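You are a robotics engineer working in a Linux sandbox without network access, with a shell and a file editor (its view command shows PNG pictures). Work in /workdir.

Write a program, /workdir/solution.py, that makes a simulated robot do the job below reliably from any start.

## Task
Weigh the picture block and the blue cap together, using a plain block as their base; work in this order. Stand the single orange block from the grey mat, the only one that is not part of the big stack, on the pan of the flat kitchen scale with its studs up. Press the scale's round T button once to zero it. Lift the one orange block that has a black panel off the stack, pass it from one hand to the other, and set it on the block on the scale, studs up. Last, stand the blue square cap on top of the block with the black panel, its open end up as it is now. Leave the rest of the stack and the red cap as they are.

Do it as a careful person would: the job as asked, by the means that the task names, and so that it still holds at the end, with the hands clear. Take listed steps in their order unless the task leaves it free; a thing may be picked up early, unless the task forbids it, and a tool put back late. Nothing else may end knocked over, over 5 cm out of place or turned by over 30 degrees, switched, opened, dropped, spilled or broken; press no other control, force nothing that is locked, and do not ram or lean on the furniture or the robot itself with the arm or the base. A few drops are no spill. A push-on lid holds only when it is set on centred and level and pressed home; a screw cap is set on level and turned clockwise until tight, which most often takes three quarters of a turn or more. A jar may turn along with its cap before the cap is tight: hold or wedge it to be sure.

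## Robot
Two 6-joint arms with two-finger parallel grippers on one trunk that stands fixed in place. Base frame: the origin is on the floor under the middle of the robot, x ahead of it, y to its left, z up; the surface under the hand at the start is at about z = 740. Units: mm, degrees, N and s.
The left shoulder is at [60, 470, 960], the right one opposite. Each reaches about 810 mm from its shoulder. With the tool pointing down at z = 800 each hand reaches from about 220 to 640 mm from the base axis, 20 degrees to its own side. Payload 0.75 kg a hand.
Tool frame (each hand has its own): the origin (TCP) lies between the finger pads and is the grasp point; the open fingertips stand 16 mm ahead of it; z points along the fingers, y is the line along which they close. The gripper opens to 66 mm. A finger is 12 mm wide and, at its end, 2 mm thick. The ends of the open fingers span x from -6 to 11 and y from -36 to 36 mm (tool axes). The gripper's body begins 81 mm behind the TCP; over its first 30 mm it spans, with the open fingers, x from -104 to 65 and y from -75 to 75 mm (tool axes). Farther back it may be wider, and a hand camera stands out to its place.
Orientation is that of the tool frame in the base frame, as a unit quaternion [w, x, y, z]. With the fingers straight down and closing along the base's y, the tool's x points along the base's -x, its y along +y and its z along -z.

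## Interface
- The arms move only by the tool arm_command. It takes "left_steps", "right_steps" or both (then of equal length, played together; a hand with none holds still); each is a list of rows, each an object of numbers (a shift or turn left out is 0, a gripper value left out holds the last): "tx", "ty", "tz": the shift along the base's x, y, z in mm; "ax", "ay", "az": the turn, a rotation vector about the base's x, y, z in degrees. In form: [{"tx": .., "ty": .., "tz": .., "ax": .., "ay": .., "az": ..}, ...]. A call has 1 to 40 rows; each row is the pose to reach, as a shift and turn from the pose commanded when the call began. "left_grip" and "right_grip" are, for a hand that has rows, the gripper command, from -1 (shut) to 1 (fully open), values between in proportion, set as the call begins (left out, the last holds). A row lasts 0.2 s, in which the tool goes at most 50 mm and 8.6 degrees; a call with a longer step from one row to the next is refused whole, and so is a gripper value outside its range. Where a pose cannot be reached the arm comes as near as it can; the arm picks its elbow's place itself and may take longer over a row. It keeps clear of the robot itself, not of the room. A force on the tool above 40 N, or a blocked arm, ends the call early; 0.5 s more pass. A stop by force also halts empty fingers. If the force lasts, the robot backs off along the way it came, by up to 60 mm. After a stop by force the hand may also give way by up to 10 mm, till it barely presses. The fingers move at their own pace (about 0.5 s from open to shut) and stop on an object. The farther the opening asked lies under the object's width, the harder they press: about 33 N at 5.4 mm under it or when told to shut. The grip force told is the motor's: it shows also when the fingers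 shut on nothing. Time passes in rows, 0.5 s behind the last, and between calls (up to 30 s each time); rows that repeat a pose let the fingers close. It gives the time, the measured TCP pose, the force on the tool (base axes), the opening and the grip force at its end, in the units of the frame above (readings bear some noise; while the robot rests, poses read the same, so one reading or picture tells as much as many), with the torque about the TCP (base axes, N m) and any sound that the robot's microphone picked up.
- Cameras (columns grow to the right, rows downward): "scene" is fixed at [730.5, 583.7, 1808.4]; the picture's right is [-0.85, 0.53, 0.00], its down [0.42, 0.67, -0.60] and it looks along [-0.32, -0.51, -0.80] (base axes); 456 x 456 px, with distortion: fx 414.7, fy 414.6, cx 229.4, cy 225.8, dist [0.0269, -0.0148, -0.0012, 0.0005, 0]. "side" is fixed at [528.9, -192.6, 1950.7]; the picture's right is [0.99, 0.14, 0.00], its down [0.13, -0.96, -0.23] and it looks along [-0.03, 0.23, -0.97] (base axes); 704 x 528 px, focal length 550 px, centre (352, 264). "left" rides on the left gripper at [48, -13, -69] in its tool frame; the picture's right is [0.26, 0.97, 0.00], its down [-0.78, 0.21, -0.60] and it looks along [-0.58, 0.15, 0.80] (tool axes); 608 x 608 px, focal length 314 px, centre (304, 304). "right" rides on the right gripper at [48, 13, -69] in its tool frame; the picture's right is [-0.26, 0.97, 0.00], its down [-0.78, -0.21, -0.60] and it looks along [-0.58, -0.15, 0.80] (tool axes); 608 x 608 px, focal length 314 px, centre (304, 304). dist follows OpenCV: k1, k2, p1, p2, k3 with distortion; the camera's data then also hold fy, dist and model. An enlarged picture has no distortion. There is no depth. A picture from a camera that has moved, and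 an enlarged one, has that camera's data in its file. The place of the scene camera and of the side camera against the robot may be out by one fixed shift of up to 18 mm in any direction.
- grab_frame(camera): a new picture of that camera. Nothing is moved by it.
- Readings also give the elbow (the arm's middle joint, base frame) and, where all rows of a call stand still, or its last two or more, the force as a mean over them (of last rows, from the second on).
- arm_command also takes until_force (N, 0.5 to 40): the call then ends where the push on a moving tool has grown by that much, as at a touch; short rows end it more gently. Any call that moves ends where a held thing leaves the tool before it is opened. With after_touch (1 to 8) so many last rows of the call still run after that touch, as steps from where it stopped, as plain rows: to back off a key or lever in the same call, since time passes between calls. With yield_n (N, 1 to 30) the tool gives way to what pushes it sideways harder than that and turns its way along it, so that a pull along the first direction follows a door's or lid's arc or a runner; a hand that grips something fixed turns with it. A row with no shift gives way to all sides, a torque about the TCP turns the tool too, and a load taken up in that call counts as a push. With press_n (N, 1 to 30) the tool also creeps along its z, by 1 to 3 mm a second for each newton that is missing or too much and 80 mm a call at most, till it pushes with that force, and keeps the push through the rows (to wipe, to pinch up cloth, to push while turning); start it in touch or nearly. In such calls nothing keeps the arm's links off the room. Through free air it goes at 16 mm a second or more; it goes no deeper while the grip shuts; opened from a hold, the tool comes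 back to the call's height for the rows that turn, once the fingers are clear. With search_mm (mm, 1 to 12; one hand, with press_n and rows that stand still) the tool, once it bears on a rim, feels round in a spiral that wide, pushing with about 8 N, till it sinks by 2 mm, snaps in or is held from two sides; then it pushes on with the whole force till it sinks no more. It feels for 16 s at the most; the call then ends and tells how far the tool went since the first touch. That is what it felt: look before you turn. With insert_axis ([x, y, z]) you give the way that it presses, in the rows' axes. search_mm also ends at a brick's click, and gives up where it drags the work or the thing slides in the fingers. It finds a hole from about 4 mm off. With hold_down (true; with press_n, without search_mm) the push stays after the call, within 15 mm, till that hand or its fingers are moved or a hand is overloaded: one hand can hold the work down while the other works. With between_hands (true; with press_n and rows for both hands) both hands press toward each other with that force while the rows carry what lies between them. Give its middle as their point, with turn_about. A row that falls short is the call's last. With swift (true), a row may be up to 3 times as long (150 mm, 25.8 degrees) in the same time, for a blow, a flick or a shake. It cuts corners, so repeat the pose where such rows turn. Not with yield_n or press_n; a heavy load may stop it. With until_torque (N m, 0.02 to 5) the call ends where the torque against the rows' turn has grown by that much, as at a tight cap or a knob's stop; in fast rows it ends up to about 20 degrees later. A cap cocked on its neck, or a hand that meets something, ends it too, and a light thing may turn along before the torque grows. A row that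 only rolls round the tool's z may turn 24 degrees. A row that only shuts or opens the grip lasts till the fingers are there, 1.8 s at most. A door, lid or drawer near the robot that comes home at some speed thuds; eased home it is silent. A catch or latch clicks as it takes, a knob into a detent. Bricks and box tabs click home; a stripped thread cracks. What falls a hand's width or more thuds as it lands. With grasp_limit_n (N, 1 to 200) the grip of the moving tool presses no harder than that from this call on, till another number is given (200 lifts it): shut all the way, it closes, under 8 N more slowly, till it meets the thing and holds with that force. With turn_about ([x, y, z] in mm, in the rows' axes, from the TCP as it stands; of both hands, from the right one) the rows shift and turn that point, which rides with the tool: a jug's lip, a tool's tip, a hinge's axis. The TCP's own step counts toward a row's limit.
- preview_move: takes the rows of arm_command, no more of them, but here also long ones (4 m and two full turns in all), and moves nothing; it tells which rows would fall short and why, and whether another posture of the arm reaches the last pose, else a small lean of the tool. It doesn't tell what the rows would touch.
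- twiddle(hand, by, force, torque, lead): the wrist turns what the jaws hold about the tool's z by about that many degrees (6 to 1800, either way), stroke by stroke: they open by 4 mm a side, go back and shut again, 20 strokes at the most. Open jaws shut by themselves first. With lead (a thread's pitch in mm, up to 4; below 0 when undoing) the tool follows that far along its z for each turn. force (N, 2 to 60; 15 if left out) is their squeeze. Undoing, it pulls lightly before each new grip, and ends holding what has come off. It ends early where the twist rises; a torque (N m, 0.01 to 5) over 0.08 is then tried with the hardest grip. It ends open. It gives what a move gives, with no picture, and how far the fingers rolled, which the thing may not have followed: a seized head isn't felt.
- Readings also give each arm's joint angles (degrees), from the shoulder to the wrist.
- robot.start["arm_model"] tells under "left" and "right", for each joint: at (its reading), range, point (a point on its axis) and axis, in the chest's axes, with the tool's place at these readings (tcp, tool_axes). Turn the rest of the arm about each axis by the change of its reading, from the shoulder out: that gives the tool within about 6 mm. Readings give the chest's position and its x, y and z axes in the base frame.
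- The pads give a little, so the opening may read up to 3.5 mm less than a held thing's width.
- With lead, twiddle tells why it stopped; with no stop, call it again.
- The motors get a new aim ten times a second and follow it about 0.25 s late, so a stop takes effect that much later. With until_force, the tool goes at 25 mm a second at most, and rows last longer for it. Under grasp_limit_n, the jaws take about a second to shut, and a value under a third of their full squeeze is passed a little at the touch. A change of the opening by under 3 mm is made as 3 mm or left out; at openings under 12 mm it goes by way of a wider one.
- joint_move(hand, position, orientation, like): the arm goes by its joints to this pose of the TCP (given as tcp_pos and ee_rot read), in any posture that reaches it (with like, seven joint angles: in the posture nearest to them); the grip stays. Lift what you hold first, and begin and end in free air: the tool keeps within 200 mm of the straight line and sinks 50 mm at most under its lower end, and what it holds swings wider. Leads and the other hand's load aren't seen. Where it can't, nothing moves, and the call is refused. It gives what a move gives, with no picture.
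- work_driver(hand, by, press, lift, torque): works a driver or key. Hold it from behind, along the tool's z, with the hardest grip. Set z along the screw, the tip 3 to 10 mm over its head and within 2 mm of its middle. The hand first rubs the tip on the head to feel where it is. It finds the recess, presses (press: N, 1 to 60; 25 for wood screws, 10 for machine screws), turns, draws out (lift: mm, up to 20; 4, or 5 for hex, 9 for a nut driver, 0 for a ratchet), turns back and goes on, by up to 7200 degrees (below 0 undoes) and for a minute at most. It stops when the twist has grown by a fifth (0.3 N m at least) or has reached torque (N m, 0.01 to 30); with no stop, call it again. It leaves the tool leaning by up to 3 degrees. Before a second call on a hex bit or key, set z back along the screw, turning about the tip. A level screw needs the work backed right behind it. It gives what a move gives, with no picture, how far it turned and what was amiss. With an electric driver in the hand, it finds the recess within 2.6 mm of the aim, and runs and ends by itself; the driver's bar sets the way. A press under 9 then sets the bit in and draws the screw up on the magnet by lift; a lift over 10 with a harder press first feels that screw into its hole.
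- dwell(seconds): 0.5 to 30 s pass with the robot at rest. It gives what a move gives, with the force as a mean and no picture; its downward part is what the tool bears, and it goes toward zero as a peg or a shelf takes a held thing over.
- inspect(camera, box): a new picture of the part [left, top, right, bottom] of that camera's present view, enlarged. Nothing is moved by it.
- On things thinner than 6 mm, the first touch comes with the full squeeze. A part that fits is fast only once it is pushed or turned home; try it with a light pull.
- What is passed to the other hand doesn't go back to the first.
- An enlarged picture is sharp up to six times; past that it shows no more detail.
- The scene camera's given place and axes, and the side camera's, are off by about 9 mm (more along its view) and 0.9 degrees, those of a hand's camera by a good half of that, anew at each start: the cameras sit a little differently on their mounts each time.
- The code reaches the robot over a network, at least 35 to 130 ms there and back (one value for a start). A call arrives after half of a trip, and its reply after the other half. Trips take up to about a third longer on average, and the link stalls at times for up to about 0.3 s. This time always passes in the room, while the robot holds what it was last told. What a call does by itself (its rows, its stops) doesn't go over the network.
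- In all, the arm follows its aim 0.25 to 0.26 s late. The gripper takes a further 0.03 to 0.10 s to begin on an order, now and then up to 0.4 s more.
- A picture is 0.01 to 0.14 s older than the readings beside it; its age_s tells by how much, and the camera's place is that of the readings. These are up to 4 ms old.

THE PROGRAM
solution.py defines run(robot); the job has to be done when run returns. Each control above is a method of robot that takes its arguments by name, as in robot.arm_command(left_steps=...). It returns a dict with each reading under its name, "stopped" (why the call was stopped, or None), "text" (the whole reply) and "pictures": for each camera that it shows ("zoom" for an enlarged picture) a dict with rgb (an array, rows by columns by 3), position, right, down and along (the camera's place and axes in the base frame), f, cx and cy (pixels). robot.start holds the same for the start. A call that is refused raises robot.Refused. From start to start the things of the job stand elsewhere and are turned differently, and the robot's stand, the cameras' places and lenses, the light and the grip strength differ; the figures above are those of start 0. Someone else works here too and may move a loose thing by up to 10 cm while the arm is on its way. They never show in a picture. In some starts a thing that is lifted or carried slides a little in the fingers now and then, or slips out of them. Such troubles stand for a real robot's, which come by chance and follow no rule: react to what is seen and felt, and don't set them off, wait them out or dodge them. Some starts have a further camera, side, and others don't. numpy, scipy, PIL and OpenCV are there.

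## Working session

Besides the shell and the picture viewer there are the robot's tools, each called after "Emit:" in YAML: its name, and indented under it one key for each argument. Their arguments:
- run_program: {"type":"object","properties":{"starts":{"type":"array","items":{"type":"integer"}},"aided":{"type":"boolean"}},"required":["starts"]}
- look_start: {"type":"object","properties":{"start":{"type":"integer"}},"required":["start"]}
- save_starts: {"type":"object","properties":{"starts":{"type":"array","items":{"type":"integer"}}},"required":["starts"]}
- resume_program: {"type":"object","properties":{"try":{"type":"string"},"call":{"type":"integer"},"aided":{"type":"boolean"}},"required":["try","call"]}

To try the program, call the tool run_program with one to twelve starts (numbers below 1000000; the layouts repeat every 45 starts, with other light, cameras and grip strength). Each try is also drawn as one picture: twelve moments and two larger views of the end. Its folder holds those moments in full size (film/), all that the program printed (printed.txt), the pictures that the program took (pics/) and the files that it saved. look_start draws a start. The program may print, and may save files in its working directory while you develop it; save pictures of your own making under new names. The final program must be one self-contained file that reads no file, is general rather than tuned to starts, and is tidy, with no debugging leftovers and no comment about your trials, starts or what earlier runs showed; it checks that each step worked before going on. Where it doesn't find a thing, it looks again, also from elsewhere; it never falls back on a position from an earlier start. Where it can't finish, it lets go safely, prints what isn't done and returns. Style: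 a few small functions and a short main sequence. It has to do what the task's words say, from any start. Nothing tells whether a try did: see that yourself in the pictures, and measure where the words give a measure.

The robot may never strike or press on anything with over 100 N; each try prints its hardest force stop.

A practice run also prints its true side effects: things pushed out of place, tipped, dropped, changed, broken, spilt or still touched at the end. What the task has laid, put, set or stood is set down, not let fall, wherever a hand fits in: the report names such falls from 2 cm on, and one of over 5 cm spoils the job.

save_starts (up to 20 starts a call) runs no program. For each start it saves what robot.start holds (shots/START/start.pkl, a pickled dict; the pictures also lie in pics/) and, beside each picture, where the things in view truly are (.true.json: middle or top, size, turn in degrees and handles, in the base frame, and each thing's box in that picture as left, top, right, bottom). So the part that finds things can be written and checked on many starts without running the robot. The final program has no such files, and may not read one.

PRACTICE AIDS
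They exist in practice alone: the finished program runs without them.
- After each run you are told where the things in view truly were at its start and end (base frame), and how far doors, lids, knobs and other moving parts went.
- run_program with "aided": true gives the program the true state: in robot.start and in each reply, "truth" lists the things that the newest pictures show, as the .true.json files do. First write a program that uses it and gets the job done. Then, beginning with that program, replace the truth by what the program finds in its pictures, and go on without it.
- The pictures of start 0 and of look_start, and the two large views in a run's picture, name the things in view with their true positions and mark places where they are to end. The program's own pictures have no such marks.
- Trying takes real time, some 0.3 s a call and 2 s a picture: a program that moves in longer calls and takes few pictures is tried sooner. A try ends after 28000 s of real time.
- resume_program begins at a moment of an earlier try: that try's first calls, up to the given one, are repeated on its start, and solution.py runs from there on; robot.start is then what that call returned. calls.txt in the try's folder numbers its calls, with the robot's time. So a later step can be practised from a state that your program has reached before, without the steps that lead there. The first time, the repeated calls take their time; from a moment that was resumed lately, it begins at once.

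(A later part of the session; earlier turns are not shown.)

View /workdir/runs/044_start115/film.png

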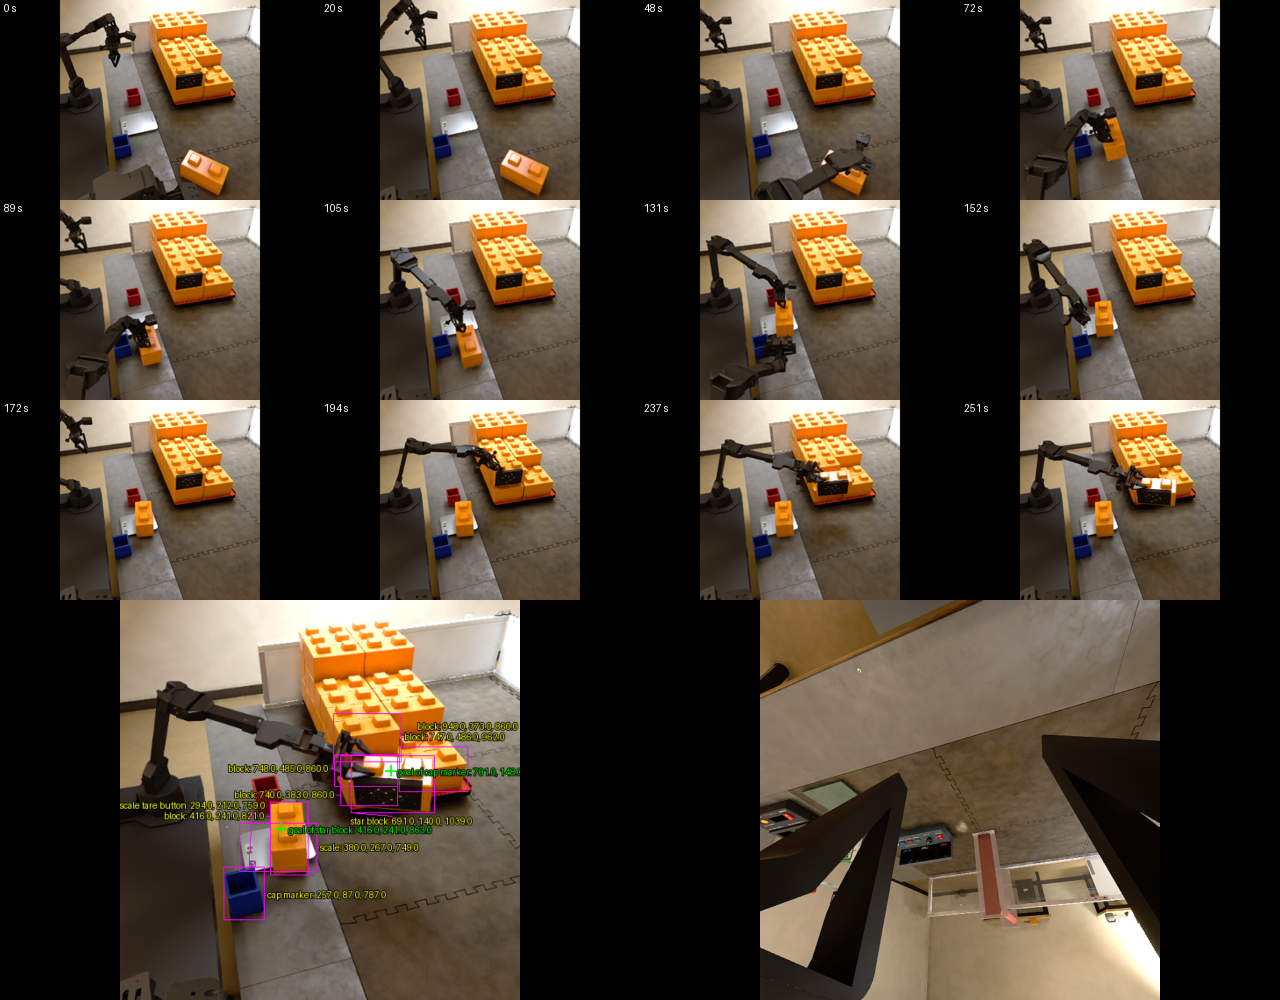

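```bash
cd /workdir && wc -l src/*.py && cat src/a_geom.py src/b_shapes.py src/c_vision.py
```

```text
   70 src/a_geom.py
  135 src/b_shapes.py
  242 src/c_vision.py
  108 src/d_kin.py
  155 src/e_arm.py
  278 src/f_cell.py
  292 src/g_plan.py
  282 src/h_steps.py
 1562 total
"""Weigh the picture block and the blue cap on a plain block that stands on the scale.

Units are mm and degrees; poses are 4 x 4 matrices in the robot's base frame.
A thing's frame has its origin in the middle of its foot, z up and x along its length.
"""
from collections import namedtuple
from contextlib import suppress
from functools import cache, partial
from itertools import dropwhile, product

import cv2
import numpy as np
from scipy.spatial.distance import cdist
from scipy.spatial.transform import Rotation

# ---------------------------------------------------------------- geometry

inv, norm = np.linalg.inv, np.linalg.norm


def rot(axes, angles):
    return Rotation.from_euler(axes, angles, degrees=True).as_matrix()


def pose(position=(0, 0, 0), rotation=np.eye(3)):
    T = np.eye(4)
    T[:3, :3], T[:3, 3] = rotation, position
    return T


def shift(x=0.0, y=0.0, z=0.0):
    return pose((x, y, z))


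def upright(position, yaw):
    return pose(position, rot("z", yaw))


def yaw_of(T):
    return np.degrees(np.arctan2(T[1, 0], T[0, 0]))


def tilt_of(T):
    return np.degrees(np.arccos(np.clip(T[..., 2, 2], -1, 1)))


def apply(T, points):
    return np.asarray(points, float) @ T[:3, :3].T + T[:3, 3]


def unit(v):
    return v / np.maximum(norm(v, axis=-1, keepdims=True), 1e-9)


def step_between(A, B):
    """Shift and rotation vector, in base axes, that take pose A to pose B."""
    turn = Rotation.from_matrix(B[:3, :3] @ A[:3, :3].T).as_rotvec(degrees=True)
    return np.r_[B[:3, 3] - A[:3, 3], turn]


def stepped(A, step):
    return pose(A[:3, 3] + step[:3], Rotation.from_rotvec(step[3:], degrees=True).as_matrix() @ A[:3, :3])


def gap(A, B):
    """Distance and angle between two poses."""
    step = step_between(A, B)
    return norm(step[:3]), norm(step[3:])


# ---------------------------------------------------------------- shapes of the things

TABLE = 740.0
LENGTH, WIDTH, BODY, STUD_TOP, STUD_X = 203.0, 101.0, 102.0, 127.0, 50.8
CAP_SIDE, CAP_HEIGHT, CAP_WALL = 86.0, 94.0, 9.0
SCALE_HEIGHT = 18.0
PAN, DISPLAY, BUTTON = (18.0, 0.0, 18.0), (-86.0, 0.0, 18.0), (-86.0, -55.0, 21.0)
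STACK_FOOT = TABLE + 57.0 + BODY
ORANGE, BLUE, RED, GREEN, DARKER, ANY = range(6)


class Shape:
    """Rounded, tapered boxes and flat marks, with sample points along their edges."""

    def __init__(self, colour):
        self.colour = colour
        self.planes, self.corners = np.zeros((0, 6, 4)), np.zeros((0, 8, 3))
        self.edges = np.zeros((0, 16))

    def add_edge(self, a, b, face, other, radius, colour, mark, spacing):
        count = max(2, int(norm(b - a) / spacing))
        points = a + np.outer((np.arange(count) + 0.5) / count, b - a)
        owner = -1 if mark else len(self.planes)
        rest = np.r_[unit(b - a), face, other, radius, colour, mark, owner]
        self.edges = np.vstack([self.edges, np.c_[points, np.tile(rest, (count, 1))]])

    def add_box(self, foot, base, top, height, radius, spacing=5.0):
        """A box from a rectangle `base` around `foot` up to a rectangle `top`."""
        ring = np.array([(1, 1), (-1, 1), (-1, -1), (1, -1)])
        v = np.vstack([np.c_[ring * (np.array(size) / 2 - radius), [z] * 4]
                       for size, z in ((base, radius), (top, height - radius))]) + foot
        faces = [(3, 2, 1, 0), (4, 5, 6, 7)] + [(i, (i + 1) % 4, (i + 1) % 4 + 4, i + 4) for i in range(4)]
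        normals = [unit(np.cross(v[f[1]] - v[f[0]], v[f[2]] - v[f[1]])) for f in faces]
        for i, j in product(range(6), repeat=2):
            shared = sorted(set(faces[i]) & set(faces[j]))
            if i < j and len(shared) == 2 and spacing:
                self.add_edge(*v[shared], normals[i], normals[j], radius, self.colour, False, spacing)
        planes = [np.r_[n, n @ v[f[0]] + 0.8 * radius] for n, f in zip(normals, faces)]
        self.planes = np.concatenate([self.planes, [planes]])
        self.corners = np.concatenate([self.corners, [v + radius * np.sign(v - v.mean(0))]])
        return self

    def add_mark(self, points, facing, colour, spacing=4.0):
        """A line on a face; seen from outside, `colour` lies on its left."""
        points = np.array(points, float)
            self.add_edge(a, b, facing, unit(np.cross(b - a, facing)), 0.0, colour, True, spacing)
        return self


def add_block(shape, x=0.0, y=0.0, z=0.0, spacing=5.0):
    shape.add_box((x, y, z), (LENGTH, WIDTH), (LENGTH, WIDTH), BODY, 3.0, spacing)
    for side in (-1, 1):
        shape.add_box((x + side * STUD_X, y, z + BODY - 5), (57.5, 57.5), (48.5, 48.5), STUD_TOP - BODY + 5, 5.0,
                      spacing * 0.7)
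    return shape


def picture_block_shape():
    """The black panel covers most of the -y face and a strip of the top."""
    near, far, strip, face = -92.5, 79.5, -30.5, -WIDTH / 2
    shape = add_block(Shape(ORANGE))
    x, y, z = shape.edges[:, :3].T
    shape.edges = shape.edges[~((x > near - 3) & (x < far + 3) & (y < face + 5) & (z < BODY))]
    shape.add_mark([(near, face + 3, BODY), (near, strip, BODY), (far, strip, BODY), (far, face + 3, BODY)],
                   (0, 0, 1), ORANGE, 3.0)
    return shape.add_mark([(far, face, BODY - 3), (far, face, 4), (near, face, 4), (near, face, BODY - 3)],
                          (0, -1, 0), ORANGE)


def stack_shape():
    """The blocks around the picture block, in its frame."""
    shape = Shape(ORANGE)
    for row, column, level in product(range(4), range(2), range(2)):
        if not (level == 0 and (column == 1 and row < 2 or row == 0)):
            add_block(shape, column * (LENGTH + 2), row * (WIDTH + 2), -level * BODY, 10.0)
    return shape.add_box((102, 660, -160), (410, 600), (410, 600), 390, 0, 0)


def stand_shape():
    """The robot's own stand: its plate, the arms' feet and the mast."""
    shape = Shape(ANY).add_box((-70, 0, TABLE), (470, 1240), (470, 1240), 62, 0, 0)
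    for foot, side, height in (((60, 470), 130, 230), ((60, -470), 130, 230), ((-237, 0), 90, 1200)):
        shape.add_box((*foot, TABLE), (side, side), (side, side), height, 0, 0)
    return shape


def cap_shape(colour):
    return Shape(colour).add_box((0, 0, 0), (CAP_SIDE,) * 2, (CAP_SIDE,) * 2, CAP_HEIGHT, 2.5, 4.0)


def scale_shape():
    shape = Shape(ANY).add_box((0, 0, 0), (200, 150), (200, 150), SCALE_HEIGHT - 3, 1.0, 0)
    rim = [(sx * 88 + 20 * np.cos(a), sy * 64 + 20 * np.sin(a), SCALE_HEIGHT - 1)
           for k, (sx, sy) in enumerate([(1, 1), (-1, 1), (-1, -1), (1, -1)])
           for a in np.radians(90 * k + np.array([0, 30, 60, 90]))]
    window = [np.add(DISPLAY, (x, y, 0)) for x, y in [(12, 30), (-12, 30), (-12, -30), (12, -30), (12, 30)]]
    disc = [np.add(BUTTON, (9 * np.cos(a), 9 * np.sin(a), -1.5)) for a in np.linspace(0, 2 * np.pi, 17)]
    shape.add_mark(rim + rim[:1], (0, 0, 1), ANY, 8.0)
    return shape.add_mark(window, (0, 0, 1), GREEN, 3.0).add_mark(disc, (0, 0, 1), DARKER)


def finger_lines(width):
    """The outline of the two fingers as their camera sees it, in the tool frame."""
    line = np.array([(18.6, 22.0, -30), (9.26, 1.6, 16), (8.9, 0.05, 16), (-0.4, 0, 16), (-16.8, 4.4, -30)])
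    line[:, 1] += width / 2
    return line, line[::-1] * (1, -1, 1)


def finger_shape(width, mount):
    """The fingers' outline in the frame of a camera on this mount."""
    shape = Shape(ANY)
    for line in finger_lines(width):
        line = apply(inv(mount), line)
        for a, b in zip(line, line[1:]):
            if norm(b - a) > 3:
                shape.add_mark([a, b], -unit(a + b), ANY, 2.0 if norm(b - a) > 20 else 1.0)
    return shape


class Thing:
    """A shape at a pose, if that is known. The arms keep `margin` farther from it.

    Carried, it hovers `hover` above its places. Its haunts are where it stood or was being taken."""

    def __init__(self, name, shape, T=None, margin=0.0, hover=0.0):
        self.name, self.shape, self.T, self.margin, self.hover = name, shape, T, margin, shift(z=hover)
        self.haunts = []

    @property
    def middle(self):
        return apply(self.T, self.shape.corners[0].mean(0))



# ---------------------------------------------------------------- pictures and model fitting

RESTING = np.array([40, 40, 1.0, 0.1, 0.1, 15])
LOOSE = np.array([25, 25, 25, 12, 12, 12.0])
FIXED_CAMERA = np.array([7, 7, 9, 0.6, 0.6, 0.6])
HAND_CAMERA = np.array([8, 8, 8, 3, 3, 3.0])


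def ramp(x, low, high):
    return np.clip((x - low) / (high - low), 0, 1)


def membership(rgb, colour):
    """How surely pixels have one of the things' colours, from 0 to 1."""
    r, g, b = np.moveaxis(rgb, -1, 0)
    if colour == GREEN:
        return ramp(g - (r + b) / 2, -5, 20)
    if colour == BLUE:
        return ramp((b - 0.75 * g - 0.25 * r) / (b + 25), 0.13, 0.29)
    hue, saturation = (g - b) / np.maximum(r - b, 1), (r - b) / (r + 20)
    if colour == RED:
        return ramp(saturation, 0.25, 0.45) * ramp(-hue, -0.25, -0.15)
    glare = ramp(r, 175, 230)
    return ramp(saturation + 0.33 * glare, 0.5, 0.66) * ramp(hue, 0.15, 0.27) * ramp(r, 45, 75)


class View:
    """An undistorted picture with its camera's pose."""

    def __init__(self, picture, camera):
        rgb = np.ascontiguousarray(picture["rgb"])
        self.camera, self.f = camera, picture["f"]
        self.centre = np.array([picture["cx"], picture["cy"]]) - 0.5
        if picture.get("dist") is not None:
            K = np.array([[self.f, 0, self.centre[0]], [0, self.f, self.centre[1]], [0, 0, 1]])
            given = K * [[1, 1, 1], [1, picture.get("fy", self.f) / self.f, 1], [1, 1, 1]]
            maps = cv2.initUndistortRectifyMap(given, np.array(picture["dist"], float), None, K, rgb.shape[1::-1],
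                                               cv2.CV_32FC1)
            rgb = cv2.remap(rgb, *maps, cv2.INTER_CUBIC, borderMode=cv2.BORDER_REPLICATE)
        self.rgb = cv2.GaussianBlur(rgb.astype(np.float32), (0, 0), 0.8)
        self.size = np.array(rgb.shape[1::-1])
        axes = np.array([picture["right"], picture["down"], picture["along"]], float).T
        self.T = pose(picture["position"], Rotation.from_matrix(axes).as_matrix())
        self.free = np.ones(rgb.shape[:2], np.float32)

    def project(self, points):
        local = apply(inv(self.T), points)
        return self.f * local[..., :2] / np.maximum(local[..., 2:], 1.0) + self.centre, local[..., 2]

    def on_level(self, pixel, z):
        ray = self.T[:3, :3] @ np.r_[(np.asarray(pixel) - self.centre) / self.f, 1]
        return self.T[:3, 3] + ray * (z - self.T[2, 3]) / min(ray[2], -1e-3)

    def sees(self, pixels, margin=2):
        inside = np.all((pixels > margin) & (pixels < self.size - 1 - margin), axis=-1)
        return inside & (sample(self.free, pixels) > 0.5)

    def hide(self, centres, radii):
        """Leaves out the part of the picture that a convex body, spanned by balls, covers."""
        pixels, depth = self.project(centres)
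        circle = rot("z", np.arange(0, 360, 30)[:, None])[:, :2, 0]
        rims = (pixels[:, None] + (radii * self.f / depth)[:, None, None] * circle)[depth > 10]
        if len(rims):
            cv2.fillConvexPoly(self.free, cv2.convexHull(np.rint(rims.reshape(-1, 2)).astype(np.int32)), 0)


def sample(image, pixels):
    grid = np.clip(pixels, -1e4, 1e4).astype(np.float32).reshape(-1, pixels.shape[-2] if pixels.ndim > 1 else 1, 2)
    values = cv2.remap(image, grid, None, cv2.INTER_LINEAR, borderMode=cv2.BORDER_REPLICATE)
    return values.reshape(pixels.shape[:-1] + image.shape[2:])


def ray_entries(thing, eye, points):
    """For each ray and each box of the thing: where the ray enters it (1 is at the point), else infinity."""
    back, planes = inv(thing.T), thing.shape.planes
    start = apply(back, eye)
    speed = np.einsum("nk,bpk->nbp", apply(back, points) - start, planes[..., :3])
    at = (planes[..., 3] - planes[..., :3] @ start) / np.where(np.abs(speed) < 1e-9, 1e-9, speed)
    enter, leave = np.where(speed < 0, at, -np.inf).max(-1), np.where(speed >= 0, at, np.inf).min(-1)
    return np.where((enter < leave) & (leave > 0), enter, np.inf)


def outline(thing, view, scene, cropped=True):
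    """Visible outline points of a thing (in its frame), their outward normals in the picture and their colours."""
    e, eye = thing.shape.edges, apply(inv(thing.T), view.T[:3, 3])
    sight, mark = unit(eye - e[:, :3]), e[:, 14] > 0
    first, second = np.sum(e[:, 6:9] * sight, 1), np.sum(e[:, 9:12] * sight, 1)
    keep = np.where(mark, first > 0.15, first * second < 0)
    e, sight, mark = e[keep], sight[keep], mark[keep]
    out = unit(np.cross(e[:, 3:6], sight))
    out *= np.sign(np.sum(out * (e[:, 9:12] + e[:, 6:9] * ~mark[:, None]), 1))[:, None]
    local = e[:, :3] + out * e[:, 12:13]
    points, beside = apply(thing.T, local), apply(thing.T, local + 2.0 * out * ~mark[:, None])
    if not len(e):
        return local, np.zeros((0, 2)), e[:, 13]
    pixels, depth = view.project(points)
    keep = (depth > 20) & (view.sees(pixels) | (not cropped))
    for other in scene:
        entry = ray_entries(other, view.T[:3, 3], beside)
        if other is thing:
            entry[e[:, 15:16] == np.arange(entry.shape[1])] = np.inf
        blends = ~mark & (other.shape.colour == thing.shape.colour)
        keep &= entry.min(1, initial=np.inf) >= np.where(blends, np.inf, 1 - 3 / depth.clip(20))
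    along = view.project(apply(thing.T, local + e[:, 3:6]))[0] - pixels
    normal = unit(along[:, ::-1] * (1, -1))
    normal *= np.sign(np.sum(normal * (view.project(apply(thing.T, local + out))[0] - pixels), 1))[:, None]
    return local[keep], normal[keep], e[keep, 13]


def edge_profiles(view, pixels, normals, colours, reach):
    """How much each place within `reach` pixels along the normals looks like the expected edge."""
    across = np.arange(-reach - 3, reach + 4)
    grid = pixels[:, None] + across[:, None] * normals[:, None]
    sideways = 1.5 * normals[:, None, ::-1] * (1, -1)
    rgb = sum(sample(view.rgb, grid + k * sideways) for k in (-1, 0, 1)) / 3
    change = rgb[:, 4:-2] - rgb[:, 2:-4]
    strength = norm(change, axis=-1)
    for colour in np.unique(colours):
        rows = colours == colour
        if colour == DARKER:
            strength[rows] *= change[rows].sum(-1) > 0
        elif colour != ANY:
            member = membership(rgb[rows], colour)
            strength[rows] *= ramp(member[:, :-6] - member[:, 6:], 0.15, 0.5)
    usable = view.sees(grid, 0)
    return strength * usable[:, :-6] * usable[:, 6:]


def common_offset(profiles, normals, reach):
    """The shift of the whole outline that most of the edge points agree with."""
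    votes = cv2.dilate(np.minimum(profiles, 25).astype(np.float32), np.ones((1, reach // 6 * 2 + 1)))
    votes = cv2.blur(votes, (reach // 6 * 2 + 1, 1))
    steps = np.linspace(-reach, reach, 31)
    shifts = np.array([s for s in product(steps, steps) if norm(s) <= reach])
    index = np.rint(shifts @ normals.T + reach).astype(int).clip(0, 2 * reach)
    total = votes[np.arange(len(normals)), index].sum(1)
    return shifts[np.argmax(total * (1 - 0.15 * norm(shifts, axis=1) / reach))]


def match_edges(thing, view, scene, reach_mm, vote):
    """Outline points, their normals, where their edges were found and whether they were."""
    local, normals, colours = outline(thing, view, scene)
    if len(local) < 6:
        return None
    pixels, depth = view.project(apply(thing.T, local))
    reach = int(np.clip(reach_mm * view.f / np.median(depth), 3, 110))
    profiles = edge_profiles(view, pixels, normals, colours, reach)
    expected = normals @ common_offset(profiles, normals, reach) if vote else np.zeros(len(local))
    distance = (np.arange(-reach, reach + 1) - expected[:, None]) / (reach * (0.3 if vote else 0.7) + 1)
    peaks = np.zeros_like(profiles)
    middle = profiles[:, 1:-1]
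    peaks[:, 1:-1] = middle * ((middle >= profiles[:, :-2]) & (middle >= profiles[:, 2:]) & (middle > 7))
    merit = np.sqrt(peaks) * np.exp(-0.5 * distance ** 2)
    best, rows = merit.argmax(1).clip(1, 2 * reach - 1), np.arange(len(local))
    a, b, c = (profiles[rows, best + k] for k in (-1, 0, 1))
    offset = best - reach + 0.5 * (a - c) / np.minimum(a - 2 * b + c, -1e-6)
    found = merit[rows, best] > 0.5
    return local, normals, pixels + np.where(found, offset, 0)[:, None] * normals, found


def edge_errors(thing, view, match):
    """Distances in mm from the outline to its edges, and how they change as the thing or the view moves."""
    local, normals, edges, _ = match
    points = apply(thing.T, local)
    pixels, depth = view.project(points)
    error = np.sum((pixels - edges) * normals, 1) * depth / view.f
    push = np.c_[normals, -np.sum(normals * (pixels - view.centre), 1) / view.f] @ view.T[:3, :3].T
    by_thing, by_view = (np.c_[push, np.radians(np.cross(points - T[:3, 3], push))] for T in (thing.T, view.T))
    return error, np.hypot(0.5, depth / view.f), by_thing, -by_view


def fit(things, views, slack, scene=(), reach=25.0, anchors=()):
    """Adjusts the poses in `slack` (thing or view: spread) until the outlines lie on the pictures' edges.

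    Returns for each thing the share of its outline that was met, and the number of points that did."""
    scene = list(things) + [t for t in scene if t not in things]
    column = {item: slice(6 * i, 6 * i + 6) for i, item in enumerate(slack)}
    before = {item: item.T for item in slack} | dict(anchors)
    weight = np.concatenate([np.asarray(s, float) ** -2 for s in slack.values()]) if slack else None
    for stage, span in enumerate([reach, max(reach / 2, 4), max(reach / 4, 3), 3.5, 2.5]):
        matches = [(t, v, match_edges(t, v, scene, span, stage == 0 and reach > 6)) for t in things for v in views]
        matches = [m for m in matches if m[2] is not None]
        for tolerance in np.geomspace(span, max(span / 5, 0.7), 5) if slack else ():
            H = np.diag(weight)
            g = weight * np.concatenate([step_between(before[item], item.T) for item in slack])
            for thing, view, match in matches:
                error, noise, *rates = edge_errors(thing, view, match)
                J = np.zeros((len(error), len(g)))
                for item, rate in zip((thing, view), rates):
                    if item in slack:
                        J[:, column[item]] = rate
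                spread = np.maximum(tolerance, noise)
                w = 0.3 * match[3] / (1 + (error / spread) ** 2) ** 2 / np.maximum(noise, tolerance / 3) ** 2
                H, g = H + J.T @ (J * w[:, None]), g + J.T @ (w * error)
            step = -np.linalg.solve(H, g)
            for item in slack:
                item.T = stepped(item.T, step[column[item]])
    met = {thing: [] for thing in things}
    for thing, view, match in matches:
        error, noise = edge_errors(thing, view, match)[:2]
        met[thing].extend(match[3] & (np.abs(error) < 0.8 + noise))
    return [(np.mean(m) if m else 0.0, int(np.sum(m))) for m in met.values()]


def edge_maps(view, colour, spread):
    """For 16 directions: how clearly an edge of this colour faces that way within `spread` pixels."""
    field = view.rgb.mean(2) / 12 if colour in (ANY, DARKER) else membership(view.rgb, colour) * 3
    gx, gy = (cv2.Sobel(field, cv2.CV_32F, *order, scale=-1 / 4) * view.free for order in ((1, 0), (0, 1)))
    size, kernel, maps = np.hypot(gx, gy) + 1e-6, np.ones((2 * spread + 1,) * 2), []
    for angle in np.arange(16) * np.pi / 8:
        agreement = (gx * np.float32(np.cos(angle)) + gy * np.float32(np.sin(angle))) / size
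        agreement = np.abs(agreement) if colour == ANY else agreement
        maps.append(cv2.dilate(ramp(agreement, 0.85, 0.96) * ramp(size, 0.3, 1.0), kernel))
    return np.pad(maps, ((0, 0), (1, 1), (1, 1)))


def search(group, view, region, level, yaws, tile=90.0, step=6.0):
    """The score and upright pose of the best match, between two corners, for things that share one frame."""
    shape, low, high = group[0].shape, *np.array(region, float)
    centres = [np.r_[xy, level] for xy in product(*map(np.arange, low + tile / 2, high + tile / 2, (tile, tile)))]
    heights = np.arange(-36, 37, 12) if view.camera in ("left", "right") else [0]
    offsets = np.array(list(product(*[np.arange(-tile / 2, tile / 2, step)] * 2, heights)))
    spread = int(np.clip(0.6 * step * view.f / norm(view.T[:3, 3] - np.mean(centres, 0)), 1, 8))
    maps = {colour: edge_maps(view, colour, spread) for colour in np.unique(shape.edges[:, 13])}
    coloured = view.free if shape.colour == ANY else view.free * membership(view.rgb, shape.colour)
    coloured, best = cv2.blur(coloured, (16 * spread,) * 2), (0.0, None)
    for centre in centres:
        middles, depth = view.project(centre + offsets + shape.corners[-1].mean(0))
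        likely = offsets[(depth > 50) & view.sees(middles) & (sample(coloured, middles) > 0.1)]
        for yaw in yaws if len(likely) else ():
            trials = [Thing(thing.name, thing.shape, upright(centre, yaw)) for thing in group]
            outlines = [outline(trial, view, trials, cropped=trial is not trials[0]) for trial in trials]
            local, normals, colours = map(np.concatenate, zip(*outlines))
            pixels = view.project(apply(trials[0].T, local) + likely[:, None])[0]
            u, v = np.moveaxis((pixels + 1.5).clip(0, view.size + 1).astype(int), -1, 0)
            facing = np.rint(np.arctan2(normals[:, 1], normals[:, 0]) * 8 / np.pi).astype(int) % 16
            scores = sum(maps[c][facing[colours == c], v[:, colours == c], u[:, colours == c]].sum(1) for c in maps)
            if scores.max() > best[0] * max(len(local), 20):
                best = scores.max() / max(len(local), 20), upright(centre + likely[scores.argmax()], yaw)
    return best
```

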